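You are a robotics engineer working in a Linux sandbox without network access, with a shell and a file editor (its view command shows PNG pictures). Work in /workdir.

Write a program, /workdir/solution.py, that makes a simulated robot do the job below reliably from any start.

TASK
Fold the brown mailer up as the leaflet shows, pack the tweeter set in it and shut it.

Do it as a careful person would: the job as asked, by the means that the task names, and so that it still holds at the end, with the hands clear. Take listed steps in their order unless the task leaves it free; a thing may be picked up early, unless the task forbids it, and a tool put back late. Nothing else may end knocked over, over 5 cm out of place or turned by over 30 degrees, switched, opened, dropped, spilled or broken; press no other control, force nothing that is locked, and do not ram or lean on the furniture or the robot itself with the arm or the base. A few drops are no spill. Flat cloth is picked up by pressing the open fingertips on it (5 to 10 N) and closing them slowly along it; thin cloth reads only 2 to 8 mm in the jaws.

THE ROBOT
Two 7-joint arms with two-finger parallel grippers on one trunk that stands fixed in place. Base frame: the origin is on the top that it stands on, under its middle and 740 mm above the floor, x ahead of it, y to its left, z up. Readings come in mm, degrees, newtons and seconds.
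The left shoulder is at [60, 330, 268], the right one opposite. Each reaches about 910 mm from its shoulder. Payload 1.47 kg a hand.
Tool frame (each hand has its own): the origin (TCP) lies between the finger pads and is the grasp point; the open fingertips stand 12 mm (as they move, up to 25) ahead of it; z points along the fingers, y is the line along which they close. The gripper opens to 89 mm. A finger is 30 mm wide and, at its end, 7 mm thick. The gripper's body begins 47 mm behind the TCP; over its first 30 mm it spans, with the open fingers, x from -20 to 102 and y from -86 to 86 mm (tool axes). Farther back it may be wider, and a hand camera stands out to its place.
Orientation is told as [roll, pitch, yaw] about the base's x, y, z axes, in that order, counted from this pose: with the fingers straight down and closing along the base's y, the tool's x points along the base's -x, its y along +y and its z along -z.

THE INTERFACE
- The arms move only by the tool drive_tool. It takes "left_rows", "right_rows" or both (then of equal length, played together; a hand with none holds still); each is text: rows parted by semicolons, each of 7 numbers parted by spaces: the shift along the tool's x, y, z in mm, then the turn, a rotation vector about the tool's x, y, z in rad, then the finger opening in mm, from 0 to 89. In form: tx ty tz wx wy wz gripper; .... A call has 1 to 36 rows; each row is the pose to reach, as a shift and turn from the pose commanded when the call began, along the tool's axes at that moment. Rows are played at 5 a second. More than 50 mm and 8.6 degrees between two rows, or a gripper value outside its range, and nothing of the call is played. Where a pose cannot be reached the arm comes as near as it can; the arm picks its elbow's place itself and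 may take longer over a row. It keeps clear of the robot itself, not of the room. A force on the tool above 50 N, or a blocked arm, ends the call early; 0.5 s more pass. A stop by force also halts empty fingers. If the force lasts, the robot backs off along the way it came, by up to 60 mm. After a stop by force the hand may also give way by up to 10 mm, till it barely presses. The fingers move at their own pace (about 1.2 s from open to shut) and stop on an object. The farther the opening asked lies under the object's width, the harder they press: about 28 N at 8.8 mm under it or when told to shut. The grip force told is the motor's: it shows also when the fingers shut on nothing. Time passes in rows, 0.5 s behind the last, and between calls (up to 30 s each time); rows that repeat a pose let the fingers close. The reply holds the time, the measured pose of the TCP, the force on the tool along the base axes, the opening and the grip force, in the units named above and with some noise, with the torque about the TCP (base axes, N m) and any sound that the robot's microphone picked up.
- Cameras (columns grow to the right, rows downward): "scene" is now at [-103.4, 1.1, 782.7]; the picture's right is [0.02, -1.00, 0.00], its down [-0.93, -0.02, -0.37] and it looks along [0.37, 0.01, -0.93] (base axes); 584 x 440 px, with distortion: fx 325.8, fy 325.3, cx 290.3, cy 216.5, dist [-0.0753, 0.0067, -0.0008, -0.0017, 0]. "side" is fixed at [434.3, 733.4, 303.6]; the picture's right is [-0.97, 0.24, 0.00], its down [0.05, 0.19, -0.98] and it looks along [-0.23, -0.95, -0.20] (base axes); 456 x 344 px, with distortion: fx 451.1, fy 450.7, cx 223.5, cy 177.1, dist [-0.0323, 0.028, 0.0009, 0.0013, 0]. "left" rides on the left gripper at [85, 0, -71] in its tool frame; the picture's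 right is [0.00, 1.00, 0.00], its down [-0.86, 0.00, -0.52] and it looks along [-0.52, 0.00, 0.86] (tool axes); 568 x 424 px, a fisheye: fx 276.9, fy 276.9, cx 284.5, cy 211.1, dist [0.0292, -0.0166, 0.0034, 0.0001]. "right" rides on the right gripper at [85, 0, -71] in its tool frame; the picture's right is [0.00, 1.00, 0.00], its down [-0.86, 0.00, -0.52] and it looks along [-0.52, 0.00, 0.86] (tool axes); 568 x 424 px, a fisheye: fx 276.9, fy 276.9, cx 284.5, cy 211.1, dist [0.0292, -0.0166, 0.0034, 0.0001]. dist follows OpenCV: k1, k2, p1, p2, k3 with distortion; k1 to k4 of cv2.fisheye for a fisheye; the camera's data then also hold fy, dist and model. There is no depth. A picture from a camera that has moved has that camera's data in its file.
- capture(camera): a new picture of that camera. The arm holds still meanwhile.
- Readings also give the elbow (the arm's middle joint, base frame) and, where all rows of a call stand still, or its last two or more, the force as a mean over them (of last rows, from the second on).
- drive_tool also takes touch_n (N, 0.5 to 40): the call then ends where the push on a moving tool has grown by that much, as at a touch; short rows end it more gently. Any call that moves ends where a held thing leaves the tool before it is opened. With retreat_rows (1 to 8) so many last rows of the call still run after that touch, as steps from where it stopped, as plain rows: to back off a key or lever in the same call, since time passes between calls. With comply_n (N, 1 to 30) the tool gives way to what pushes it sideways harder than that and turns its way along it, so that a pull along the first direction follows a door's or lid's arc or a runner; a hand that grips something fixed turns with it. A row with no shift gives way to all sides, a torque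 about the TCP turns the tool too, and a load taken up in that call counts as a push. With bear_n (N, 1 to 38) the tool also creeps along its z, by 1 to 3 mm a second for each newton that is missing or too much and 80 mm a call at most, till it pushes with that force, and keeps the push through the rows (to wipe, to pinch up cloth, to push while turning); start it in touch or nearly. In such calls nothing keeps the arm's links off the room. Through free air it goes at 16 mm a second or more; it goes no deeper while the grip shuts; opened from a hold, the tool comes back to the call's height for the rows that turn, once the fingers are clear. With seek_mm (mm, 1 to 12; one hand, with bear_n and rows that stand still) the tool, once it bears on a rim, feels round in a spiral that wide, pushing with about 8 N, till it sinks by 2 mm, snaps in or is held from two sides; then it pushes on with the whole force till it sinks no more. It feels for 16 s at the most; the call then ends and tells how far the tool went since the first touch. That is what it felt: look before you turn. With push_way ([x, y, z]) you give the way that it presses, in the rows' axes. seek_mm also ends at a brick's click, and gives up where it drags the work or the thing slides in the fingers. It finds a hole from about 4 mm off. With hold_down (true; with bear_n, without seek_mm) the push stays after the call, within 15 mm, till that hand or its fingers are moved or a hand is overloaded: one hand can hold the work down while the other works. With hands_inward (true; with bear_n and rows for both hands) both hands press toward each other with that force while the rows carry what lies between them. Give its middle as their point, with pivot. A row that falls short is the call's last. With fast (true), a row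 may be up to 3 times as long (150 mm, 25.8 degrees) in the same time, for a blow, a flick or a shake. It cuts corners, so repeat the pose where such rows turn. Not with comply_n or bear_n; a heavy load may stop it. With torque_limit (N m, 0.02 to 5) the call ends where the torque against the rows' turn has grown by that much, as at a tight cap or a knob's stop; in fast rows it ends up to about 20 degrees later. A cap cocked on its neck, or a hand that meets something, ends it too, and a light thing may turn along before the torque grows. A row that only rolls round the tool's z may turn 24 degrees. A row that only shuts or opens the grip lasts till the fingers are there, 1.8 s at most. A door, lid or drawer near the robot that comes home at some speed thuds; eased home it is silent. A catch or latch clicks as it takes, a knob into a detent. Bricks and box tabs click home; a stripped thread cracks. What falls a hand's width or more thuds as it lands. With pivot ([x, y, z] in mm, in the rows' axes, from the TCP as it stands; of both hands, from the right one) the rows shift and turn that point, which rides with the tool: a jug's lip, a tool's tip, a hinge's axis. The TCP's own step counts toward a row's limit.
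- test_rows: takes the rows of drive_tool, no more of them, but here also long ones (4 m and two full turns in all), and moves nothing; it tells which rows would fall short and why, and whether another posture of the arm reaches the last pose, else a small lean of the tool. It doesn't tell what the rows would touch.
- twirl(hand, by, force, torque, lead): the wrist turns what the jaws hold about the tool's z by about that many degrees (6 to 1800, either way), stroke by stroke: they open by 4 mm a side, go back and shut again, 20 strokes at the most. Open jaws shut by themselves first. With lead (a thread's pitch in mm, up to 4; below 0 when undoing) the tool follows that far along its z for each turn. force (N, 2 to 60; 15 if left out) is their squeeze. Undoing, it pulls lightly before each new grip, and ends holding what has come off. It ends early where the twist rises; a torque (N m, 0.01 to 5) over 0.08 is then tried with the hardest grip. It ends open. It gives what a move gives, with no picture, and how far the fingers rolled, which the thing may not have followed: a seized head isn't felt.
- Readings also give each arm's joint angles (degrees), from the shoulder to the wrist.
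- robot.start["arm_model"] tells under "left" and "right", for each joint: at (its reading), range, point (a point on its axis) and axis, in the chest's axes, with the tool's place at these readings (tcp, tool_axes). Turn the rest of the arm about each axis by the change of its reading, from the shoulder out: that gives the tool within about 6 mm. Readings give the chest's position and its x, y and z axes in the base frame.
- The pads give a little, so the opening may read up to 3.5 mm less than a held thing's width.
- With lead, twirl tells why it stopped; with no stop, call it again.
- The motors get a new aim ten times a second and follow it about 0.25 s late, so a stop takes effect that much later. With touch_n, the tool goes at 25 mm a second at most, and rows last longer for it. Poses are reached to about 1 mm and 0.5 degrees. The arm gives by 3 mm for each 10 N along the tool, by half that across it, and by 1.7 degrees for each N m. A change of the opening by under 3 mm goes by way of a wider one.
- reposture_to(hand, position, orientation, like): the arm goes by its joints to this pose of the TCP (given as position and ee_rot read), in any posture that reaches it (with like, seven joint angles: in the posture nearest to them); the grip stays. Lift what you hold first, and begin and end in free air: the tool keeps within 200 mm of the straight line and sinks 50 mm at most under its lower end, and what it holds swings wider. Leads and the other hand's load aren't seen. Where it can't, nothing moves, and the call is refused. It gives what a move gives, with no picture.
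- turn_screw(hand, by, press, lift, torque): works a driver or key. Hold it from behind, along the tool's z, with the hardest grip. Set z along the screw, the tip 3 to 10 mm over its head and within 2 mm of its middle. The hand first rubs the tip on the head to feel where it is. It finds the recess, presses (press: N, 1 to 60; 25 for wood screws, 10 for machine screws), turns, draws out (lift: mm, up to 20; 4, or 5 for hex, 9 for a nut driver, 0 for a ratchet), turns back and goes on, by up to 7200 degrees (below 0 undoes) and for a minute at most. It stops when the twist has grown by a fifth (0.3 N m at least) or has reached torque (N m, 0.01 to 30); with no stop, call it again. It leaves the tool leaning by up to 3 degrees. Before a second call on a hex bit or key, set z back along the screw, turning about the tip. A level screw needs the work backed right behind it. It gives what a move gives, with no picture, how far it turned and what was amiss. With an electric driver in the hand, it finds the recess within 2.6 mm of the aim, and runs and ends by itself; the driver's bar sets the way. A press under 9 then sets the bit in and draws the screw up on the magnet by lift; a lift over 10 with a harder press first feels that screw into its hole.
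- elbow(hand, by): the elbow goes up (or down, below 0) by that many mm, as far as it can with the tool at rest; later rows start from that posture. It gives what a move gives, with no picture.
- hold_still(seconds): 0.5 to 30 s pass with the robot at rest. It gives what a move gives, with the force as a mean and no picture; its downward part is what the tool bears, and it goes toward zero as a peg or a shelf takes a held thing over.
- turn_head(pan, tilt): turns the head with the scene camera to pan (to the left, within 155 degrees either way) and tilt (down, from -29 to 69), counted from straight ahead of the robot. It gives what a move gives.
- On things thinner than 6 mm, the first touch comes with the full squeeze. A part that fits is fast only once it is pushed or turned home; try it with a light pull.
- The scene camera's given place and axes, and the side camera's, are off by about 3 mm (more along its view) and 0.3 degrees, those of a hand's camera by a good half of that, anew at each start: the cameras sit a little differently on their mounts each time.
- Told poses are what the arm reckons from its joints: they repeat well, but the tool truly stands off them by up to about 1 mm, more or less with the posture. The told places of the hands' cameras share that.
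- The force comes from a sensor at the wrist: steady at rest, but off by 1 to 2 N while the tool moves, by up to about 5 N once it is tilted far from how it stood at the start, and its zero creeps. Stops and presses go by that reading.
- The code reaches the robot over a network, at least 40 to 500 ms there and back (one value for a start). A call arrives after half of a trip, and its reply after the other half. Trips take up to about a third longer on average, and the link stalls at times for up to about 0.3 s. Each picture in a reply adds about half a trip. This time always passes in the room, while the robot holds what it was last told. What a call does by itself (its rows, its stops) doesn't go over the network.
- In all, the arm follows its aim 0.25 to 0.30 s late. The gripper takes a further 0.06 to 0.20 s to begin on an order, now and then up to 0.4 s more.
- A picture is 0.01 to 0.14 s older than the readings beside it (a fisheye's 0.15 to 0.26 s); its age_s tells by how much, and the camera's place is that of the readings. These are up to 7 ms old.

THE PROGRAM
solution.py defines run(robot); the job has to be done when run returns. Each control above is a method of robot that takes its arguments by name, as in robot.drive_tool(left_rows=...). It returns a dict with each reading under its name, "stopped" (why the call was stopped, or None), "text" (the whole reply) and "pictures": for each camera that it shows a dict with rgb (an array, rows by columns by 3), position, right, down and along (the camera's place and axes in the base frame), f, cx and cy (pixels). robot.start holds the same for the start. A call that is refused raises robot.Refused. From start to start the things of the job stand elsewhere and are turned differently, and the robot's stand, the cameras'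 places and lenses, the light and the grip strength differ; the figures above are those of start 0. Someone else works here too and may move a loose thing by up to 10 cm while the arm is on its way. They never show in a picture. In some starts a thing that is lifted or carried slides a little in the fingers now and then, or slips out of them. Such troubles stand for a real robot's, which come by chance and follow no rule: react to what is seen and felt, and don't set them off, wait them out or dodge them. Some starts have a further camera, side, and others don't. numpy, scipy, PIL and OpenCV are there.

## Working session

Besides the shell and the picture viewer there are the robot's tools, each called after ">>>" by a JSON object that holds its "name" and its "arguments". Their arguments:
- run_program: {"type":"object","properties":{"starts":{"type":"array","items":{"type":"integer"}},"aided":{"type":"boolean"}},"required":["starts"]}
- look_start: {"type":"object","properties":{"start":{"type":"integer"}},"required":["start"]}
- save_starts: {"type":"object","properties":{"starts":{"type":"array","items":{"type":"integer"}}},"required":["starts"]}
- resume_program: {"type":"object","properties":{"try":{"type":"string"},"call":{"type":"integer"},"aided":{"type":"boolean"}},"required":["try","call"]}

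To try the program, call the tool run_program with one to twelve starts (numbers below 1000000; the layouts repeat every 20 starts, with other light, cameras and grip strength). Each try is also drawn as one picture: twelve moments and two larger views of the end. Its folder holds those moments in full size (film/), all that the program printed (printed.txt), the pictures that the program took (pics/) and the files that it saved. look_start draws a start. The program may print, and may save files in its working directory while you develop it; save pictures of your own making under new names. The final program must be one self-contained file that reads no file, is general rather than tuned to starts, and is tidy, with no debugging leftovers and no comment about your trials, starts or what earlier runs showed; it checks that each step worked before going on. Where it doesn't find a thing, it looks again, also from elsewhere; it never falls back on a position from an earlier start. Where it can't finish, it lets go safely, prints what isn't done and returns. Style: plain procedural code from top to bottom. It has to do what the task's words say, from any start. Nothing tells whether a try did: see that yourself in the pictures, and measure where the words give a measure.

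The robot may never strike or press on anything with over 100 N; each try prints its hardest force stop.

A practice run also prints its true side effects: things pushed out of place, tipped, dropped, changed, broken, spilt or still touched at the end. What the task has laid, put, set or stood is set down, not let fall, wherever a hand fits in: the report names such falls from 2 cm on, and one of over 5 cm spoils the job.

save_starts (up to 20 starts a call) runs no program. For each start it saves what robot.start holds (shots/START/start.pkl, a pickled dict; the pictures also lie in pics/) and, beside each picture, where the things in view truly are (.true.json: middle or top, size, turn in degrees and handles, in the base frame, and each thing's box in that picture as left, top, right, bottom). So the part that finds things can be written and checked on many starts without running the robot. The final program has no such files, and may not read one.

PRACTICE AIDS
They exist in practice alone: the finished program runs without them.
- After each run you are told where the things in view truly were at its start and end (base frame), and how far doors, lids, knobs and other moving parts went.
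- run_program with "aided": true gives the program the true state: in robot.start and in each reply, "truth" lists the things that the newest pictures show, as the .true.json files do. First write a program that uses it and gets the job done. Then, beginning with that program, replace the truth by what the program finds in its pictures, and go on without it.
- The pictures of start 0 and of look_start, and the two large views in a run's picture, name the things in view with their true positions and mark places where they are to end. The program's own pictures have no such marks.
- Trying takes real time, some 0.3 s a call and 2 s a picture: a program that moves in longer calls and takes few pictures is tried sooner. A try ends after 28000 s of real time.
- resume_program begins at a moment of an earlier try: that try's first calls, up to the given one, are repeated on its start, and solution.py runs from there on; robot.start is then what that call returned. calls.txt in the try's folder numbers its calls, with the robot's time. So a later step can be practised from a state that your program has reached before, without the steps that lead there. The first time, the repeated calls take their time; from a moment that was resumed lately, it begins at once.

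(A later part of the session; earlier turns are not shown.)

```bash
cd /workdir; ls runs | tail -5; grep -n "slid\|PRINT\|STEP" runs/071_start211/log.txt | head -60; cat dev/mk; wc dev/main.py dev/final_a.py solution.py
```

```text
069_start211
069_start213
069_start215
070_start211
071_start211
1:#0 1579 == STEP 1 packing
2:#2 1580 slid [-27   0 -12] 0.2s meant [269.8 -45.5 -90. ] 72 true [271.0, -20.0, 81.0]
3:#4 1583 slid [0 0 0] 0.2s meant [269.8 -45.5 -90. ] 66 true [270.0, -47.0, 87.0]
5:#10 1595 == STEP 2 packing
8:#23 1626 slid [0 0 0] 0.2s meant [270.8 -46.5 -90. ] 72 true [271.0, -48.0, 94.0]
9:#25 1628 slid [0 0 0] 0.2s meant [269.8 -45.5 -90. ] 66 true [270.0, -47.0, 88.0]
13:#46 1672 slid [0 0 0] 0.2s meant [270.8 -27.5 -90. ] 72 true [271.0, -29.0, 95.0]
14:#48 1675 slid [0 0 0] 0.2s meant [269.8 -45.5 -90. ] 66 true [270.0, -47.0, 89.0]
16:#54 1686 == STEP 3 packing
19:#69 1719 slid [0 0 0] 0.2s meant [269.8 -45.5 -90. ] 72 true [270.0, -47.0, 94.0]
20:#71 1722 slid [0 0 0] 0.2s meant [269.8 -45.5 -90. ] 66 true [271.0, -47.0, 88.0]
21:#77 1740 PRINT packing: the tweeter set caught on its way into the box; trying again
26:#107 1811 slid [ 0  0 -6] 0.1s meant [247.3 146.9 -90. ] 72 true [248.0, 147.0, 87.0]
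27:#109 1814 slid [0 0 0] 0.1s meant [270.2 -43.1 -90. ] 66 true [271.0, -43.0, 87.0]
29:#115 1827 == STEP 4 shutting the lid
#!/bin/sh
cd /workdir; cat dev/p[0-9].py > dev/main.py; cat dev/main.py dev/shim.py $1 > solution.py; python3 -m py_compile solution.py
  1552   9494  71038 dev/main.py
  1517   9287  69283 dev/final_a.py
  1716  10728  80335 solution.py
  4785  29509 220656 total
```

```bash
cd /workdir; dev/mk >/dev/null; diff dev/final_a.py dev/main.py
```

```text
726a727,743
> def slid_in_fingers(hand, frame, height):
>     """How far the tweeter set lies, in its own axes, from the place and height where a hand means to hold it."""
>     view = capture(hand)
>     block = np.array(list(itertools.product(np.linspace(-67, 67, 7), np.linspace(-28, 28, 5), (0, 30))))
>     disc = np.array([(25 * cos(angle), 25 * sin(angle), z) for angle in range(0, 360, 15) for z in (30, 33)])
>     between_fingers = np.s_[:-60, int(view["cx"]) - 70:int(view["cx"]) + 70]
>     seen = (view["white"] * (1 - view["table"]))[between_fingers].ravel()
>     best = (0.5, (0, 0, 0))
>     for slide in itertools.product(range(-45, 46, 3), [0], range(-21, 4, 3)):
>         image = np.zeros_like(view["white"])
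>         for solid, shade in ((block, 1), (disc + [33, 0, 0], 0.3), (disc - [33, 0, 0], 0.3)):
>             pixels = project(view, (solid + slide) @ rot("z", frame[2]).T + [*frame[:2], height])
>             cv2.fillConvexPoly(image, cv2.convexHull(pixels.round().astype(np.int32)), shade)
>         best = max(best, (np.corrcoef(image[between_fingers].ravel(), seen)[0, 1], slide))
>     return np.array(best[1])
> 
> 
794c811
< def take_tweeter(hand, routes):
---
> def take_tweeter(hand, routes, opening=82):
798c815
<         hover = holding_pose(point, tool, ROOM["tweeter"], 75, 82)
---
>         hover = holding_pose(point, tool, ROOM["tweeter"], 75, opening)
802c819
<     if go(hand, *[holding_pose(point, tool, ROOM["tweeter"], height, 82) for height in (55, 0)], mm=5, touch_n=6):
---
>     if go(hand, *[holding_pose(point, tool, ROOM["tweeter"], height, opening) for height in (55, 0)], mm=5, touch_n=6):
1028c1045
<     depth, opening = (-99, 26) if tweeter_packed() else (-85, 42)
---
>     depth, opening = (-99, 26) if tweeter_inside() else (-85, 42)
1069c1086
<         tweeter, packed = ROOM["tweeter"] - place(), tweeter_packed()
---
>         tweeter, inside = ROOM["tweeter"] - place(), tweeter_inside()
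1076c1093
<             if packed:
---
>             if inside:
1374c1391,1394
<     """Carry the tweeter set low to the box's side, lift it over the wall and set it on the base."""
---
>     """Carry the tweeter set low to the box's side, lift it over the wall and set it on the middle of the base."""
>     def carry(*spots):
>         go(hand, *[holding_pose(point, tool, frame, height) for frame, height in spots], mm=25, loaded=True)
> 
1378,1384c1398,1409
<     routes = [[np.array([*(place()[:2] + world_way([x * s, y, 0])[:2]), MODEL["yaw"] + turn])
<                for x, y in ((190, -25), (0, -25), (0, -2))] for turn in (0, 180)]
<     point, tool, (beside, over, goal) = take_tweeter(hand, routes)
<     ROOM["tweeter"] = beside
<     go(hand, *flight(hand, aim(hand), holding_pose(point, tool, beside, 10)), mm=20, deg=6, loaded=True)
<     way = [holding_pose(point, tool, frame, height) for frame, height in ((beside, 72), (over, 72), (goal, 66))]
<     go(hand, *way, mm=25, loaded=True)
---
>     routes = [[np.array([*(place()[:2] + world_way([x * s, y, 0])[:2]), yaw])
>                for x, y in ((190, -25), (0, -25), (0, -2))] for yaw in (MODEL["yaw"], MODEL["yaw"] + 180)
>               if not tweeter_inside() or cos(yaw - ROOM["tweeter"][2]) >= 0]
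>     point, tool, (beside, over, goal) = take_tweeter(hand, routes, 72 if tweeter_inside() else 82)
>     if not tweeter_inside():
>         ROOM["tweeter"] = beside
>         go(hand, *flight(hand, aim(hand), holding_pose(point, tool, beside, 10)), mm=20, deg=6, loaded=True)
>     lifted = (ROOM["tweeter"], 72)
>     for spots in ([lifted], [lifted, (over, 72), (goal, 66)]):
>         carry(*spots)
>         point = point - slid_in_fingers(hand, *spots[-1])
>     carry((goal, 66))
1386c1411
<         go(hand, *way[::-1], mm=25, loaded=True)
---
>         carry((goal, 72), (over, 112), (beside, 112))
1392a1418,1426
> def check_packing():
>     check_tweeter()
>     look()
> 
> 
> def tweeter_inside():
>     return (np.abs(local_point([*ROOM["tweeter"][:2], 0])[:2]) < [90, 55]).all()
> 
> 
1393a1428
>     """Whether the tweeter set lies so squarely in the box that the lid's wings and the tuck flap can pass it."""
1396c1431
<     return abs(x) < 22 and -13 + 60 * skew < y < 27 - 60 * skew
---
>     return abs(x) < 12 and -13 + 60 * skew < y < 27 - 60 * skew
1510c1545
<         step("packing the tweeter set", lambda: pack_tweeter(side), tweeter_packed, check=check_tweeter, tries=4)
---
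>         step("packing the tweeter set", lambda: pack_tweeter(side), tweeter_packed, check=check_packing, tries=5)
```

```bash
cd /workdir; dev/mk; cp dev/main.py solution.py; cp dev/main.py dev/final_b.py; python3 -m py_compile solution.py && wc solution.py; awk 'length>120' solution.py | wc -l; grep -n "open(\|pickle\|truth" solution.py
```

```text
 1552  9494 71038 solution.py
0
```

>>> {"name": "run_program", "arguments": {"starts": [311,305,307,312,314,316,317,318,319,300,309,315]}}

```text
start 311: the program ran to its end; ended at 1698 s after 660 calls; force stops 0; side effects: none; picture: runs/072_start311/film.png
truly, at the start (base frame, mm): brown mailer middle [211.0, -103.0, 2.0], turned 53.0 degrees; tweeter set middle [241.0, 297.0, 19.0], turned 5.0 degrees; brown mailer inside top [208.0, -101.0, 3.0], turned 53.0 degrees; brown mailer right front ear middle [348.0, -56.0, 2.0], turned to -0.0 degrees (shut 90.0, open 0.0); brown mailer front wall middle [277.0, -153.0, 2.0], turned to 0.0 degrees (shut 90.0, open 0.0); brown mailer right outer wall middle [286.0, -3.0, 2.0], turned to -0.0 degrees (shut 90.0, open 0.0); brown mailer right wall top middle [303.0, 21.0, 2.0], turned to 0.0 degrees (shut 90.0, open 0.0); brown mailer right inner wall middle [321.0, 44.0, 2.0], turned to 0.0 degrees (shut 90.0, open 0.0); brown mailer left front ear middle [205.0, -248.0, 2.0], turned to -0.0 degrees (shut 90.0, open 0.0); brown mailer right back ear middle [217.0, 42.0, 2.0], turned to 0.0 degrees (shut 90.0, open 0.0); brown mailer back wall middle [144.0, -53.0, 2.0], turned to -0.0 degrees (shut 90.0, open 0.0); brown mailer left outer wall middle [136.0, -203.0, 2.0], turned to -0.0 degrees (shut 90.0, open 0.0); brown mailer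 left wall top middle [118.0, -227.0, 2.0], turned to 0.0 degrees (shut 90.0, open 0.0); brown mailer left inner wall middle [101.0, -251.0, 2.0], turned to 0.0 degrees (shut 90.0, open 0.0); brown mailer left back ear middle [74.0, -150.0, 2.0], turned to 0.0 degrees (shut 90.0, open 0.0); brown mailer right lid wing middle [141.0, 81.0, 2.0], turned to 0.0 degrees (shut 90.0, open 0.0)
truly, at the end (base frame, mm): brown mailer middle [276.0, -46.0, 2.0], turned -92.0 degrees; tweeter set middle [273.0, -43.0, 22.0], turned 89.0 degrees; brown mailer inside top [280.0, -46.0, 3.0], turned -92.0 degrees; brown mailer right wall top middle [274.0, -141.0, 55.0], turned to 80.5 degrees (shut 90.0, open 0.0); brown mailer right outer wall middle [274.0, -144.0, 28.0], turned to 89.5 degrees (shut 90.0, open 0.0); brown mailer right back ear middle [306.0, -142.0, 28.0], turned to 89.5 degrees (shut 90.0, open 0.0); brown mailer right inner wall middle [274.0, -137.0, 30.0], turned to 98.6 degrees (shut 90.0, open 0.0); brown mailer right lid wing middle [277.0, -131.0, 33.0], turned to 95.8 degrees (shut 90.0, open 0.0); brown mailer right front ear middle [242.0, -140.0, 27.0], turned to 89.5 degrees (shut 90.0, open 0.0); brown mailer left wall top middle [279.0, 50.0, 55.0], turned to 80.2 degrees (shut 90.0, open 0.0); brown mailer lid middle [280.0, -46.0, 52.0], turned to 94.6 degrees (shut 90.0, open 0.0); brown mailer left outer wall middle [279.0, 53.0, 28.0], turned to 89.5 degrees (shut 90.0, open 0.0); brown mailer left back ear middle [312.0, 49.0, 28.0], turned to 89.5 degrees (shut 90.0, open 0.0); brown mailer left inner wall middle [279.0, 46.0, 30.0], turned to 98.9 degrees (shut 90.0, open 0.0); brown mailer back wall middle [334.0, -47.0, 28.0], turned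 to 87.8 degrees (shut 90.0, open 0.0); brown mailer left lid wing middle [282.0, 40.0, 33.0], turned to 93.7 degrees (shut 90.0, open 0.0)
truly, parts that move: brown mailer right front ear turns from 90 (shut) to 0 (open) degrees: -0 at the start, -50 to 151.3 on the way, 89.5 at the end; brown mailer front wall turns from 90 (shut) to 0 (open) degrees: 0 at the start, 0 to 152.2 on the way, 90.5 at the end; brown mailer right outer wall turns from 90 (shut) to 0 (open) degrees: -0 at the start, -0 to 90.5 on the way, 89.5 at the end; brown mailer right wall top turns from 90 (shut) to 0 (open) degrees: 0 at the start, 0 to 98.2 on the way, 80.5 at the end; brown mailer right inner wall turns from 90 (shut) to 0 (open) degrees: 0 at the start, -0.5 to 108.8 on the way, 98.6 at the end; brown mailer left front ear turns from 90 (shut) to 0 (open) degrees: -0 at the start, -50 to 147.5 on the way, 89.5 at the end; brown mailer right back ear turns from 90 (shut) to 0 (open) degrees: 0 at the start, -27.2 to 153.4 on the way, 89.5 at the end; brown mailer back wall turns from 90 (shut) to 0 (open) degrees: -0 at the start, -0 to 147.5 on the way, 87.8 at the end
The tweeter set is packed and the mailer is shut.

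start 305: the program ran to its end; ended at 1602 s after 704 calls; force stops 0; side effects: none; picture: runs/072_start305/film.png
truly, at the start (base frame, mm): brown mailer middle [239.0, -241.0, 2.0], turned 71.0 degrees; tweeter set middle [171.0, 118.0, 19.0], turned -99.0 degrees; brown mailer inside top [236.0, -240.0, 3.0], turned 71.0 degrees; brown mailer left front ear middle [279.0, -381.0, 2.0], turned to -0.0 degrees (shut 90.0, open 0.0); brown mailer left inner wall middle [180.0, -416.0, 2.0], turned to 0.0 degrees (shut 90.0, open 0.0); brown mailer left wall top middle [190.0, -388.0, 2.0], turned to 0.0 degrees (shut 90.0, open 0.0); brown mailer left outer wall middle [199.0, -359.0, 2.0], turned to -0.0 degrees (shut 90.0, open 0.0); brown mailer right front ear middle [355.0, -154.0, 2.0], turned to -0.0 degrees (shut 90.0, open 0.0); brown mailer right inner wall middle [298.0, -67.0, 2.0], turned to 0.0 degrees (shut 90.0, open 0.0); brown mailer right wall top middle [289.0, -94.0, 2.0], turned to 0.0 degrees (shut 90.0, open 0.0); brown mailer front wall middle [318.0, -268.0, 2.0], turned to 0.0 degrees (shut 90.0, open 0.0); brown mailer right outer wall middle [279.0, -123.0, 2.0], turned to -0.0 degrees (shut 90.0, open 0.0); brown mailer left back ear middle [124.0, -328.0, 2.0], turned to 0.0 degrees (shut 90.0, open 0.0); brown mailer right back ear middle [200.0, -102.0, 2.0], turned to 0.0 degrees (shut 90.0, open 0.0); brown mailer back wall middle [161.0, -214.0, 2.0], turned to -0.0 degrees (shut 90.0, open 0.0); brown mailer left lid wing middle [48.0, -289.0, 2.0], turned to 0.0 degrees (shut 90.0, open 0.0)
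truly, at the end (base frame, mm): brown mailer middle [275.0, -47.0, 2.0], turned -92.0 degrees; tweeter set middle [274.0, -48.0, 22.0], turned -91.0 degrees; brown mailer inside top [279.0, -47.0, 3.0], turned -92.0 degrees; brown mailer right wall top middle [273.0, -142.0, 55.0], turned to 80.2 degrees (shut 90.0, open 0.0); brown mailer right outer wall middle [273.0, -145.0, 28.0], turned to 89.5 degrees (shut 90.0, open 0.0); brown mailer right back ear middle [306.0, -143.0, 28.0], turned to 89.5 degrees (shut 90.0, open 0.0); brown mailer right lid wing middle [276.0, -132.0, 33.0], turned to 93.7 degrees (shut 90.0, open 0.0); brown mailer right inner wall middle [273.0, -138.0, 30.0], turned to 98.9 degrees (shut 90.0, open 0.0); brown mailer right front ear middle [241.0, -141.0, 27.0], turned to 89.5 degrees (shut 90.0, open 0.0); brown mailer left wall top middle [278.0, 49.0, 55.0], turned to 79.9 degrees (shut 90.0, open 0.0); brown mailer lid middle [279.0, -47.0, 52.0], turned to 95.0 degrees (shut 90.0, open 0.0); brown mailer left outer wall middle [278.0, 52.0, 28.0], turned to 89.5 degrees (shut 90.0, open 0.0); brown mailer left back ear middle [311.0, 48.0, 28.0], turned to 89.5 degrees (shut 90.0, open 0.0); brown mailer back wall middle [333.0, -48.0, 28.0], turned to 87.3 degrees (shut 90.0, open 0.0); brown mailer left inner wall middle [278.0, 45.0, 30.0], turned to 99.2 degrees (shut 90.0, open 0.0); brown mailer left front ear middle [246.0, 49.0, 27.0], turned to 89.5 degrees (shut 90.0, open 0.0)
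truly, parts that move: brown mailer left front ear turns from 90 (shut) to 0 (open) degrees: -0 at the start, -47.9 to 147.7 on the way, 89.5 at the end; brown mailer left inner wall turns from 90 (shut) to 0 (open) degrees: 0 at the start, -0.5 to 110.2 on the way, 99.2 at the end; brown mailer left wall top turns from 90 (shut) to 0 (open) degrees: 0 at the start, -0.6 to 98.2 on the way, 79.9 at the end; brown mailer left outer wall turns from 90 (shut) to 0 (open) degrees: -0 at the start, -0 to 90.5 on the way, 89.5 at the end; brown mailer right front ear turns from 90 (shut) to 0 (open) degrees: -0 at the start, -47.9 to 149.2 on the way, 89.5 at the end; brown mailer right inner wall turns from 90 (shut) to 0 (open) degrees: 0 at the start, -0.4 to 110.2 on the way, 98.9 at the end; brown mailer right wall top turns from 90 (shut) to 0 (open) degrees: 0 at the start, 0 to 98.2 on the way, 80.2 at the end; brown mailer front wall turns from 90 (shut) to 0 (open) degrees: 0 at the start, 0 to 151.5 on the way, 90.1 at the end
packing the tweeter set: the fingers came down on the tweeter set; trying again
The tweeter set is packed and the mailer is shut.

start 307: the program ran to its end; ended at 1615 s after 661 calls; force stops 0; side effects: none; picture: runs/072_start307/film.png
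truly, at the start (base frame, mm): brown mailer middle [246.0, -151.0, 2.0], turned 79.0 degrees; tweeter set middle [205.0, 242.0, 19.0], turned 65.0 degrees; brown mailer inside top [242.0, -150.0, 3.0], turned 79.0 degrees; brown mailer right front ear middle [349.0, -48.0, 2.0], turned to -0.0 degrees (shut 90.0, open 0.0); brown mailer right inner wall middle [280.0, 30.0, 2.0], turned to 0.0 degrees (shut 90.0, open 0.0); brown mailer left front ear middle [305.0, -283.0, 2.0], turned to -0.0 degrees (shut 90.0, open 0.0); brown mailer front wall middle [328.0, -166.0, 2.0], turned to 0.0 degrees (shut 90.0, open 0.0); brown mailer right wall top middle [275.0, 1.0, 2.0], turned to 0.0 degrees (shut 90.0, open 0.0); brown mailer right outer wall middle [269.0, -28.0, 2.0], turned to -0.0 degrees (shut 90.0, open 0.0); brown mailer left outer wall middle [224.0, -274.0, 2.0], turned to -0.0 degrees (shut 90.0, open 0.0); brown mailer left wall top middle [218.0, -303.0, 2.0], turned to 0.0 degrees (shut 90.0, open 0.0); brown mailer left inner wall middle [213.0, -332.0, 2.0], turned to 0.0 degrees (shut 90.0, open 0.0); brown mailer right back ear middle [188.0, -18.0, 2.0], turned to 0.0 degrees (shut 90.0, open 0.0); brown mailer left back ear middle [144.0, -254.0, 2.0], turned to 0.0 degrees (shut 90.0, open 0.0); brown mailer back wall middle [165.0, -136.0, 2.0], turned to -0.0 degrees (shut 90.0, open 0.0); brown mailer right lid wing middle [103.0, -16.0, 2.0], turned to 0.0 degrees (shut 90.0, open 0.0)
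truly, at the end (base frame, mm): brown mailer middle [276.0, -47.0, 2.0], turned -91.0 degrees; tweeter set middle [273.0, -45.0, 22.0], turned -91.0 degrees; brown mailer inside top [280.0, -47.0, 3.0], turned -91.0 degrees; brown mailer right wall top middle [274.0, -142.0, 55.0], turned to 80.2 degrees (shut 90.0, open 0.0); brown mailer right outer wall middle [274.0, -145.0, 28.0], turned to 89.5 degrees (shut 90.0, open 0.0); brown mailer right back ear middle [307.0, -142.0, 27.0], turned to 89.5 degrees (shut 90.0, open 0.0); brown mailer right inner wall middle [274.0, -138.0, 30.0], turned to 98.9 degrees (shut 90.0, open 0.0); brown mailer right lid wing middle [277.0, -131.0, 33.0], turned to 98.9 degrees (shut 90.0, open 0.0); brown mailer right front ear middle [242.0, -141.0, 27.0], turned to 89.5 degrees (shut 90.0, open 0.0); brown mailer left wall top middle [277.0, 48.0, 55.0], turned to 80.5 degrees (shut 90.0, open 0.0); brown mailer lid middle [279.0, -47.0, 52.0], turned to 94.1 degrees (shut 90.0, open 0.0); brown mailer left outer wall middle [277.0, 52.0, 28.0], turned to 89.5 degrees (shut 90.0, open 0.0); brown mailer left back ear middle [310.0, 48.0, 27.0], turned to 89.5 degrees (shut 90.0, open 0.0); brown mailer back wall middle [333.0, -48.0, 28.0], turned to 88.3 degrees (shut 90.0, open 0.0); brown mailer left inner wall middle [277.0, 45.0, 30.0], turned to 98.7 degrees (shut 90.0, open 0.0); brown mailer left lid wing middle [280.0, 39.0, 33.0], turned to 94.1 degrees (shut 90.0, open 0.0)
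truly, parts that move: brown mailer right front ear turns from 90 (shut) to 0 (open) degrees: -0 at the start, -49.7 to 148.4 on the way, 89.5 at the end; brown mailer right inner wall turns from 90 (shut) to 0 (open) degrees: 0 at the start, -0.7 to 110.2 on the way, 98.9 at the end; brown mailer left front ear turns from 90 (shut) to 0 (open) degrees: -0 at the start, -49.7 to 149 on the way, 89.5 at the end; brown mailer front wall turns from 90 (shut) to 0 (open) degrees: 0 at the start, 0 to 152.1 on the way, 90.1 at the end; brown mailer right wall top turns from 90 (shut) to 0 (open) degrees: 0 at the start, 0 to 98.2 on the way, 80.2 at the end; brown mailer right outer wall turns from 90 (shut) to 0 (open) degrees: -0 at the start, -0.1 to 90.5 on the way, 89.5 at the end; brown mailer left outer wall turns from 90 (shut) to 0 (open) degrees: -0 at the start, -0 to 90.5 on the way, 89.5 at the end; brown mailer left wall top turns from 90 (shut) to 0 (open) degrees: 0 at the start, -0.6 to 98.2 on the way, 80.5 at the end
The tweeter set is packed and the mailer is shut.

start 312: the program ran to its end; ended at 1597 s after 695 calls; force stops 0; side effects: none; picture: runs/072_start312/film.png
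truly, at the start (base frame, mm): brown mailer middle [186.0, -151.0, 2.0], turned 68.0 degrees; tweeter set middle [174.0, 192.0, 19.0], turned 147.0 degrees; brown mailer inside top [182.0, -150.0, 3.0], turned 68.0 degrees; brown mailer right front ear middle [306.0, -70.0, 2.0], turned to -0.0 degrees (shut 90.0, open 0.0); brown mailer right inner wall middle [254.0, 20.0, 2.0], turned to 0.0 degrees (shut 90.0, open 0.0); brown mailer right wall top middle [243.0, -7.0, 2.0], turned to 0.0 degrees (shut 90.0, open 0.0); brown mailer right outer wall middle [232.0, -35.0, 2.0], turned to -0.0 degrees (shut 90.0, open 0.0); brown mailer left front ear middle [217.0, -293.0, 2.0], turned to -0.0 degrees (shut 90.0, open 0.0); brown mailer front wall middle [263.0, -182.0, 2.0], turned to 0.0 degrees (shut 90.0, open 0.0); brown mailer right back ear middle [154.0, -10.0, 2.0], turned to 0.0 degrees (shut 90.0, open 0.0); brown mailer left outer wall middle [140.0, -267.0, 2.0], turned to -0.0 degrees (shut 90.0, open 0.0); brown mailer left wall top middle [129.0, -295.0, 2.0], turned to 0.0 degrees (shut 90.0, open 0.0); brown mailer left inner wall middle [118.0, -322.0, 2.0], turned to 0.0 degrees (shut 90.0, open 0.0)
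truly, at the end (base frame, mm): brown mailer middle [276.0, -48.0, 2.0], turned -91.0 degrees; tweeter set middle [274.0, -45.0, 22.0], turned -91.0 degrees; brown mailer inside top [280.0, -48.0, 3.0], turned -91.0 degrees; brown mailer right wall top middle [274.0, -143.0, 55.0], turned to 80.5 degrees (shut 90.0, open 0.0); brown mailer right outer wall middle [274.0, -146.0, 28.0], turned to 89.5 degrees (shut 90.0, open 0.0); brown mailer right back ear middle [307.0, -143.0, 28.0], turned to 89.5 degrees (shut 90.0, open 0.0); brown mailer right lid wing middle [278.0, -133.0, 33.0], turned to 93.9 degrees (shut 90.0, open 0.0); brown mailer right inner wall middle [274.0, -139.0, 30.0], turned to 98.6 degrees (shut 90.0, open 0.0); brown mailer right front ear middle [243.0, -142.0, 27.0], turned to 89.5 degrees (shut 90.0, open 0.0); brown mailer left wall top middle [278.0, 48.0, 55.0], turned to 80.8 degrees (shut 90.0, open 0.0); brown mailer lid middle [280.0, -48.0, 52.0], turned to 94.6 degrees (shut 90.0, open 0.0); brown mailer left outer wall middle [278.0, 51.0, 28.0], turned to 89.5 degrees (shut 90.0, open 0.0); brown mailer left back ear middle [311.0, 47.0, 28.0], turned to 89.5 degrees (shut 90.0, open 0.0); brown mailer back wall middle [334.0, -49.0, 28.0], turned to 87.8 degrees (shut 90.0, open 0.0); brown mailer left inner wall middle [278.0, 44.0, 30.0], turned to 98.3 degrees (shut 90.0, open 0.0); brown mailer left lid wing middle [281.0, 38.0, 33.0], turned to 93.7 degrees (shut 90.0, open 0.0)
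truly, parts that move: brown mailer right front ear turns from 90 (shut) to 0 (open) degrees: -0 at the start, -50.5 to 148.4 on the way, 89.5 at the end; brown mailer right inner wall turns from 90 (shut) to 0 (open) degrees: 0 at the start, -0.3 to 110 on the way, 98.6 at the end; brown mailer right wall top turns from 90 (shut) to 0 (open) degrees: 0 at the start, 0 to 98.2 on the way, 80.5 at the end; brown mailer right outer wall turns from 90 (shut) to 0 (open) degrees: -0 at the start, -0 to 90.5 on the way, 89.5 at the end; brown mailer left front ear turns from 90 (shut) to 0 (open) degrees: -0 at the start, -50.5 to 148.5 on the way, 89.5 at the end; brown mailer front wall turns from 90 (shut) to 0 (open) degrees: 0 at the start, 0 to 152.3 on the way, 90.1 at the end; brown mailer right back ear turns from 90 (shut) to 0 (open) degrees: 0 at the start, -27.8 to 152.7 on the way, 89.5 at the end; brown mailer left outer wall turns from 90 (shut) to 0 (open) degrees: -0 at the start, -0 to 90.5 on the way, 89.5 at the end
moving the tweeter set aside: the fingers missed the tweeter set; trying again
The tweeter set is packed and the mailer is shut.

start 314: the program ran to its end; ended at 1522 s after 695 calls; force stops 0; side effects: none; picture: runs/072_start314/film.png
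truly, at the start (base frame, mm): brown mailer middle [258.0, -87.0, 2.0], turned 60.0 degrees; tweeter set middle [203.0, 208.0, 19.0], turned -177.0 degrees; brown mailer inside top [254.0, -85.0, 3.0], turned 60.0 degrees; brown mailer right inner wall middle [351.0, 72.0, 2.0], turned to 0.0 degrees (shut 90.0, open 0.0); brown mailer right wall top middle [336.0, 46.0, 2.0], turned to 0.0 degrees (shut 90.0, open 0.0); brown mailer right outer wall middle [321.0, 21.0, 2.0], turned to -0.0 degrees (shut 90.0, open 0.0); brown mailer right front ear middle [389.0, -25.0, 2.0], turned to -0.0 degrees (shut 90.0, open 0.0); brown mailer right back ear middle [248.0, 57.0, 2.0], turned to 0.0 degrees (shut 90.0, open 0.0); brown mailer front wall middle [329.0, -129.0, 2.0], turned to 0.0 degrees (shut 90.0, open 0.0); brown mailer left front ear middle [268.0, -232.0, 2.0], turned to -0.0 degrees (shut 90.0, open 0.0); brown mailer right lid wing middle [169.0, 89.0, 2.0], turned to 0.0 degrees (shut 90.0, open 0.0); brown mailer left outer wall middle [195.0, -195.0, 2.0], turned to -0.0 degrees (shut 90.0, open 0.0); brown mailer left wall top middle [179.0, -221.0, 2.0], turned to 0.0 degrees (shut 90.0, open 0.0); brown mailer back wall middle [186.0, -45.0, 2.0], turned to -0.0 degrees (shut 90.0, open 0.0); brown mailer left inner wall middle [165.0, -246.0, 2.0], turned to 0.0 degrees (shut 90.0, open 0.0); brown mailer left back ear middle [127.0, -149.0, 2.0], turned to 0.0 degrees (shut 90.0, open 0.0)
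truly, at the end (base frame, mm): brown mailer middle [274.0, -48.0, 2.0], turned -91.0 degrees; tweeter set middle [273.0, -46.0, 22.0], turned 90.0 degrees; brown mailer inside top [278.0, -48.0, 3.0], turned -91.0 degrees; brown mailer right wall top middle [273.0, -143.0, 55.0], turned to 80.7 degrees (shut 90.0, open 0.0); brown mailer right outer wall middle [273.0, -146.0, 28.0], turned to 89.5 degrees (shut 90.0, open 0.0); brown mailer right back ear middle [306.0, -143.0, 28.0], turned to 89.5 degrees (shut 90.0, open 0.0); brown mailer right inner wall middle [273.0, -139.0, 30.0], turned to 98.4 degrees (shut 90.0, open 0.0); brown mailer right lid wing middle [276.0, -133.0, 33.0], turned to 94.9 degrees (shut 90.0, open 0.0); brown mailer right front ear middle [241.0, -142.0, 27.0], turned to 89.5 degrees (shut 90.0, open 0.0); brown mailer left wall top middle [275.0, 48.0, 55.0], turned to 80.1 degrees (shut 90.0, open 0.0); brown mailer lid middle [278.0, -48.0, 52.0], turned to 94.6 degrees (shut 90.0, open 0.0); brown mailer left outer wall middle [275.0, 51.0, 28.0], turned to 89.5 degrees (shut 90.0, open 0.0); brown mailer left back ear middle [308.0, 47.0, 28.0], turned to 89.5 degrees (shut 90.0, open 0.0); brown mailer back wall middle [332.0, -48.0, 28.0], turned to 87.8 degrees (shut 90.0, open 0.0); brown mailer left inner wall middle [275.0, 44.0, 30.0], turned to 99.0 degrees (shut 90.0, open 0.0); brown mailer left lid wing middle [278.0, 38.0, 33.0], turned to 93.0 degrees (shut 90.0, open 0.0)
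truly, parts that move: brown mailer right inner wall turns from 90 (shut) to 0 (open) degrees: 0 at the start, 0 to 109.8 on the way, 98.4 at the end; brown mailer right wall top turns from 90 (shut) to 0 (open) degrees: 0 at the start, 0 to 98.4 on the way, 80.7 at the end; brown mailer right outer wall turns from 90 (shut) to 0 (open) degrees: -0 at the start, -0 to 90.5 on the way, 89.5 at the end; brown mailer right front ear turns from 90 (shut) to 0 (open) degrees: -0 at the start, -53.4 to 148.2 on the way, 89.5 at the end; brown mailer right back ear turns from 90 (shut) to 0 (open) degrees: 0 at the start, -24.1 to 154.5 on the way, 89.5 at the end; brown mailer front wall turns from 90 (shut) to 0 (open) degrees: 0 at the start, 0 to 153.1 on the way, 90.2 at the end; brown mailer left front ear turns from 90 (shut) to 0 (open) degrees: -0 at the start, -53.4 to 167.2 on the way, 89.5 at the end; brown mailer right lid wing turns from 90 (shut) to 0 (open) degrees: 0 at the start, -9 to 162.9 on the way, 94.9 at the end
The tweeter set is packed and the mailer is shut.

start 316: the program ran to its end; ended at 2199 s after 1004 calls; force stops 0; side effects: none; picture: runs/072_start316/film.png
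truly, at the start (base frame, mm): brown mailer middle [87.0, 169.0, 2.0], turned -88.0 degrees; tweeter set middle [215.0, -81.0, 19.0], turned -6.0 degrees; brown mailer inside top [91.0, 169.0, 3.0], turned -88.0 degrees; leaflet middle [468.0, 142.0, 133.0], turned -94.0 degrees; brown mailer tuck flap middle [329.0, 178.0, 2.0], turned to -0.0 degrees (shut 90.0, open 0.0); brown mailer right lid wing middle [257.0, 69.0, 2.0], turned to 0.0 degrees (shut 90.0, open 0.0); tape dispenser middle [440.0, 680.0, 36.0], turned -75.0 degrees; brown mailer left lid wing middle [248.0, 281.0, 2.0], turned to 0.0 degrees (shut 90.0, open 0.0); detail spray trigger middle [781.0, -230.0, 240.0], turned to -0.0 degrees (shut 0.0, open 20.0); duct tape middle [440.0, -270.0, 24.0], turned -90.0 degrees; detail spray middle [750.0, -230.0, 172.0], turned 180.0 degrees; brown mailer lid middle [251.0, 175.0, 2.0], turned to -0.0 degrees (shut 90.0, open 0.0); brown mailer left back ear middle [164.0, 292.0, 2.0], turned to 0.0 degrees (shut 90.0, open 0.0); brown mailer right back ear middle [173.0, 52.0, 2.0], turned to 0.0 degrees (shut 90.0, open 0.0); brown mailer left inner wall middle [80.0, 353.0, 2.0], turned to 0.0 degrees (shut 90.0, open 0.0)
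truly, at the end (base frame, mm): brown mailer middle [235.0, -68.0, 2.0], turned -116.0 degrees; tweeter set middle [233.0, -64.0, 22.0], turned 65.0 degrees; brown mailer inside top [238.0, -70.0, 3.0], turned -116.0 degrees; brown mailer right wall top middle [193.0, -154.0, 55.0], turned to 80.3 degrees (shut 90.0, open 0.0); brown mailer right back ear middle [223.0, -168.0, 27.0], turned to 89.5 degrees (shut 90.0, open 0.0); duct tape middle [442.0, -285.0, 24.0], turned -82.0 degrees; leaflet middle [468.0, 142.0, 133.0], turned -94.0 degrees; brown mailer right lid wing middle [200.0, -147.0, 33.0], turned to 93.5 degrees (shut 90.0, open 0.0); brown mailer right outer wall middle [192.0, -157.0, 28.0], turned to 89.5 degrees (shut 90.0, open 0.0); brown mailer right inner wall middle [195.0, -151.0, 30.0], turned to 98.9 degrees (shut 90.0, open 0.0); brown mailer back wall middle [286.0, -93.0, 28.0], turned to 88.4 degrees (shut 90.0, open 0.0); brown mailer lid middle [237.0, -70.0, 52.0], turned to 94.0 degrees (shut 90.0, open 0.0); brown mailer left wall top middle [276.0, 17.0, 55.0], turned to 80.1 degrees (shut 90.0, open 0.0); brown mailer left front ear middle [247.0, 31.0, 27.0], turned to 89.5 degrees (shut 90.0, open 0.0); brown mailer left outer wall middle [277.0, 20.0, 28.0], turned to 89.5 degrees (shut 90.0, open 0.0); brown mailer tuck flap middle [187.0, -46.0, 27.0], turned to 85.1 degrees (shut 90.0, open 0.0)
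truly, parts that move: brown mailer tuck flap turns from 90 (shut) to 0 (open) degrees: -0 at the start, -25 to 116.1 on the way, 85.1 at the end; brown mailer right lid wing turns from 90 (shut) to 0 (open) degrees: 0 at the start, -10.6 to 159.9 on the way, 93.5 at the end; brown mailer left lid wing turns from 90 (shut) to 0 (open) degrees: 0 at the start, 0 to 168.8 on the way, 99 at the end; detail spray trigger turns from 0 (shut) to 20 (open) degrees: -0 at the start, -0 to -0 on the way, -0 at the end; brown mailer lid turns from 90 (shut) to 0 (open) degrees: -0 at the start, -51 to 94 on the way, 94 at the end; brown mailer left back ear turns from 90 (shut) to 0 (open) degrees: 0 at the start, -48.7 to 151.2 on the way, 89.5 at the end; brown mailer right back ear turns from 90 (shut) to 0 (open) degrees: 0 at the start, -48.7 to 153.2 on the way, 89.5 at the end; brown mailer left inner wall turns from 90 (shut) to 0 (open) degrees: 0 at the start, -1.3 to 109.7 on the way, 99 at the end
setting the back wall upright: the left hand met something on its way in; trying again
rolling a side wall: the fingers found no edge to push on; trying again
rolling a side wall: the fingers found no edge to push on; trying again
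rolling a side wall: the fingers found no edge to push on; trying again
The tweeter set is packed and the mailer is shut.

start 317: the program ran to its end; ended at 1734 s after 790 calls; force stops 1, the hardest at 55 N; side effects: none; picture: runs/072_start317/film.png
truly, at the start (base frame, mm): brown mailer middle [239.0, -21.0, 2.0], turned 84.0 degrees; tweeter set middle [268.0, 317.0, 19.0], turned -68.0 degrees; brown mailer inside top [235.0, -21.0, 3.0], turned 84.0 degrees; brown mailer front wall middle [322.0, -29.0, 2.0], turned to 0.0 degrees (shut 90.0, open 0.0); brown mailer left front ear middle [308.0, -148.0, 2.0], turned to -0.0 degrees (shut 90.0, open 0.0); brown mailer right inner wall middle [258.0, 162.0, 2.0], turned to 0.0 degrees (shut 90.0, open 0.0); brown mailer right front ear middle [333.0, 90.0, 2.0], turned to -0.0 degrees (shut 90.0, open 0.0); brown mailer right wall top middle [255.0, 133.0, 2.0], turned to 0.0 degrees (shut 90.0, open 0.0); brown mailer left outer wall middle [227.0, -145.0, 2.0], turned to -0.0 degrees (shut 90.0, open 0.0); brown mailer right outer wall middle [252.0, 103.0, 2.0], turned to -0.0 degrees (shut 90.0, open 0.0); brown mailer left wall top middle [224.0, -175.0, 2.0], turned to 0.0 degrees (shut 90.0, open 0.0); brown mailer left inner wall middle [221.0, -204.0, 2.0], turned to 0.0 degrees (shut 90.0, open 0.0); brown mailer right back ear middle [170.0, 106.0, 2.0], turned to 0.0 degrees (shut 90.0, open 0.0); brown mailer back wall middle [157.0, -13.0, 2.0], turned to -0.0 degrees (shut 90.0, open 0.0); brown mailer left back ear middle [146.0, -132.0, 2.0], turned to 0.0 degrees (shut 90.0, open 0.0); brown mailer right lid wing middle [85.0, 102.0, 2.0], turned to 0.0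 degrees (shut 90.0, open 0.0)
truly, at the end (base frame, mm): brown mailer middle [279.0, -41.0, 2.0], turned -92.0 degrees; tweeter set middle [277.0, -37.0, 22.0], turned 88.0 degrees; brown mailer inside top [283.0, -41.0, 3.0], turned -92.0 degrees; brown mailer right wall top middle [275.0, -136.0, 55.0], turned to 80.9 degrees (shut 90.0, open 0.0); brown mailer right outer wall middle [275.0, -139.0, 28.0], turned to 89.5 degrees (shut 90.0, open 0.0); brown mailer right back ear middle [308.0, -137.0, 28.0], turned to 89.5 degrees (shut 90.0, open 0.0); brown mailer right lid wing middle [279.0, -127.0, 33.0], turned to 93.1 degrees (shut 90.0, open 0.0); brown mailer right inner wall middle [275.0, -132.0, 30.0], turned to 98.3 degrees (shut 90.0, open 0.0); brown mailer right front ear middle [243.0, -135.0, 27.0], turned to 89.5 degrees (shut 90.0, open 0.0); brown mailer left wall top middle [282.0, 54.0, 55.0], turned to 80.3 degrees (shut 90.0, open 0.0); brown mailer lid middle [282.0, -41.0, 52.0], turned to 94.9 degrees (shut 90.0, open 0.0); brown mailer left outer wall middle [282.0, 58.0, 28.0], turned to 89.5 degrees (shut 90.0, open 0.0); brown mailer left back ear middle [315.0, 53.0, 28.0], turned to 89.5 degrees (shut 90.0, open 0.0); brown mailer left inner wall middle [282.0, 51.0, 30.0], turned to 98.8 degrees (shut 90.0, open 0.0); brown mailer left lid wing middle [285.0, 45.0, 33.0], turned to 94.5 degrees (shut 90.0, open 0.0); brown mailer left front ear middle [251.0, 56.0, 27.0], turned to 89.5 degrees (shut 90.0, open 0.0)
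truly, parts that move: brown mailer front wall turns from 90 (shut) to 0 (open) degrees: 0 at the start, 0 to 154.1 on the way, 90.5 at the end; brown mailer left front ear turns from 90 (shut) to 0 (open) degrees: -0 at the start, -56.6 to 148.1 on the way, 89.5 at the end; brown mailer right inner wall turns from 90 (shut) to 0 (open) degrees: 0 at the start, -0.9 to 109.8 on the way, 98.3 at the end; brown mailer right front ear turns from 90 (shut) to 0 (open) degrees: -0 at the start, -56.6 to 145.6 on the way, 89.5 at the end; brown mailer right wall top turns from 90 (shut) to 0 (open) degrees: 0 at the start, -0.1 to 117.5 on the way, 80.9 at the end; brown mailer left outer wall turns from 90 (shut) to 0 (open) degrees: -0 at the start, -0 to 90.5 on the way, 89.5 at the end; brown mailer right outer wall turns from 90 (shut) to 0 (open) degrees: -0 at the start, -0 to 90.6 on the way, 89.5 at the end; brown mailer left wall top turns from 90 (shut) to 0 (open) degrees: 0 at the start, -0.6 to 98.2 on the way, 80.3 at the end
rolling a side wall: stopped in row 14 (right hand): the force on the tool passed its limit at 55 N (the readings are from after the stop); trying again
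The tweeter set is packed and the mailer is shut.

start 318: the program ran to its end; ended at 1721 s after 688 calls; force stops 1, the hardest at 50 N; side effects: none; picture: runs/072_start318/film.png
truly, at the start (base frame, mm): brown mailer middle [239.0, -101.0, 2.0], turned 127.0 degrees; tweeter set middle [231.0, 143.0, 19.0], turned 127.0 degrees; brown mailer inside top [236.0, -103.0, 3.0], turned 127.0 degrees; brown mailer left inner wall middle [350.0, -248.0, 2.0], turned to 0.0 degrees (shut 90.0, open 0.0); brown mailer left wall top middle [332.0, -224.0, 2.0], turned to 0.0 degrees (shut 90.0, open 0.0); brown mailer left outer wall middle [314.0, -200.0, 2.0], turned to -0.0 degrees (shut 90.0, open 0.0); brown mailer left front ear middle [376.0, -147.0, 2.0], turned to -0.0 degrees (shut 90.0, open 0.0); brown mailer left back ear middle [246.0, -246.0, 2.0], turned to 0.0 degrees (shut 90.0, open 0.0); brown mailer front wall middle [305.0, -51.0, 2.0], turned to 0.0 degrees (shut 90.0, open 0.0); brown mailer right front ear middle [231.0, 44.0, 2.0], turned to -0.0 degrees (shut 90.0, open 0.0); brown mailer left lid wing middle [171.0, -286.0, 2.0], turned to 0.0 degrees (shut 90.0, open 0.0); brown mailer back wall middle [172.0, -151.0, 2.0], turned to -0.0 degrees (shut 90.0, open 0.0); brown mailer lid middle [108.0, -200.0, 2.0], turned to -0.0 degrees (shut 90.0, open 0.0); brown mailer right outer wall middle [163.0, -1.0, 2.0], turned to -0.0 degrees (shut 90.0, open 0.0); brown mailer right wall top middle [145.0, 22.0, 2.0], turned to 0.0 degrees (shut 90.0, open 0.0); brown mailer right inner wall middle [127.0, 46.0, 2.0], turned to 0.0 degrees (shut 90.0, open 0.0)
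truly, at the end (base frame, mm): brown mailer middle [275.0, -44.0, 2.0], turned -90.0 degrees; tweeter set middle [273.0, -46.0, 22.0], turned 90.0 degrees; brown mailer inside top [279.0, -44.0, 3.0], turned -90.0 degrees; brown mailer right wall top middle [274.0, -139.0, 55.0], turned to 80.8 degrees (shut 90.0, open 0.0); brown mailer right outer wall middle [274.0, -142.0, 28.0], turned to 89.5 degrees (shut 90.0, open 0.0); brown mailer right back ear middle [307.0, -139.0, 28.0], turned to 89.5 degrees (shut 90.0, open 0.0); brown mailer right inner wall middle [274.0, -135.0, 30.0], turned to 98.3 degrees (shut 90.0, open 0.0); brown mailer right lid wing middle [277.0, -128.0, 33.0], turned to 100.2 degrees (shut 90.0, open 0.0); brown mailer right front ear middle [243.0, -139.0, 27.0], turned to 89.5 degrees (shut 90.0, open 0.0); brown mailer left wall top middle [275.0, 51.0, 55.0], turned to 80.2 degrees (shut 90.0, open 0.0); brown mailer lid middle [279.0, -44.0, 52.0], turned to 94.7 degrees (shut 90.0, open 0.0); brown mailer left outer wall middle [275.0, 55.0, 28.0], turned to 89.5 degrees (shut 90.0, open 0.0); brown mailer left back ear middle [308.0, 51.0, 28.0], turned to 89.5 degrees (shut 90.0, open 0.0); brown mailer left inner wall middle [275.0, 48.0, 30.0], turned to 98.9 degrees (shut 90.0, open 0.0); brown mailer left lid wing middle [279.0, 40.0, 33.0], turned to 98.3 degrees (shut 90.0, open 0.0); brown mailer left front ear middle [244.0, 51.0, 27.0], turned to 89.5 degrees (shut 90.0, open 0.0)
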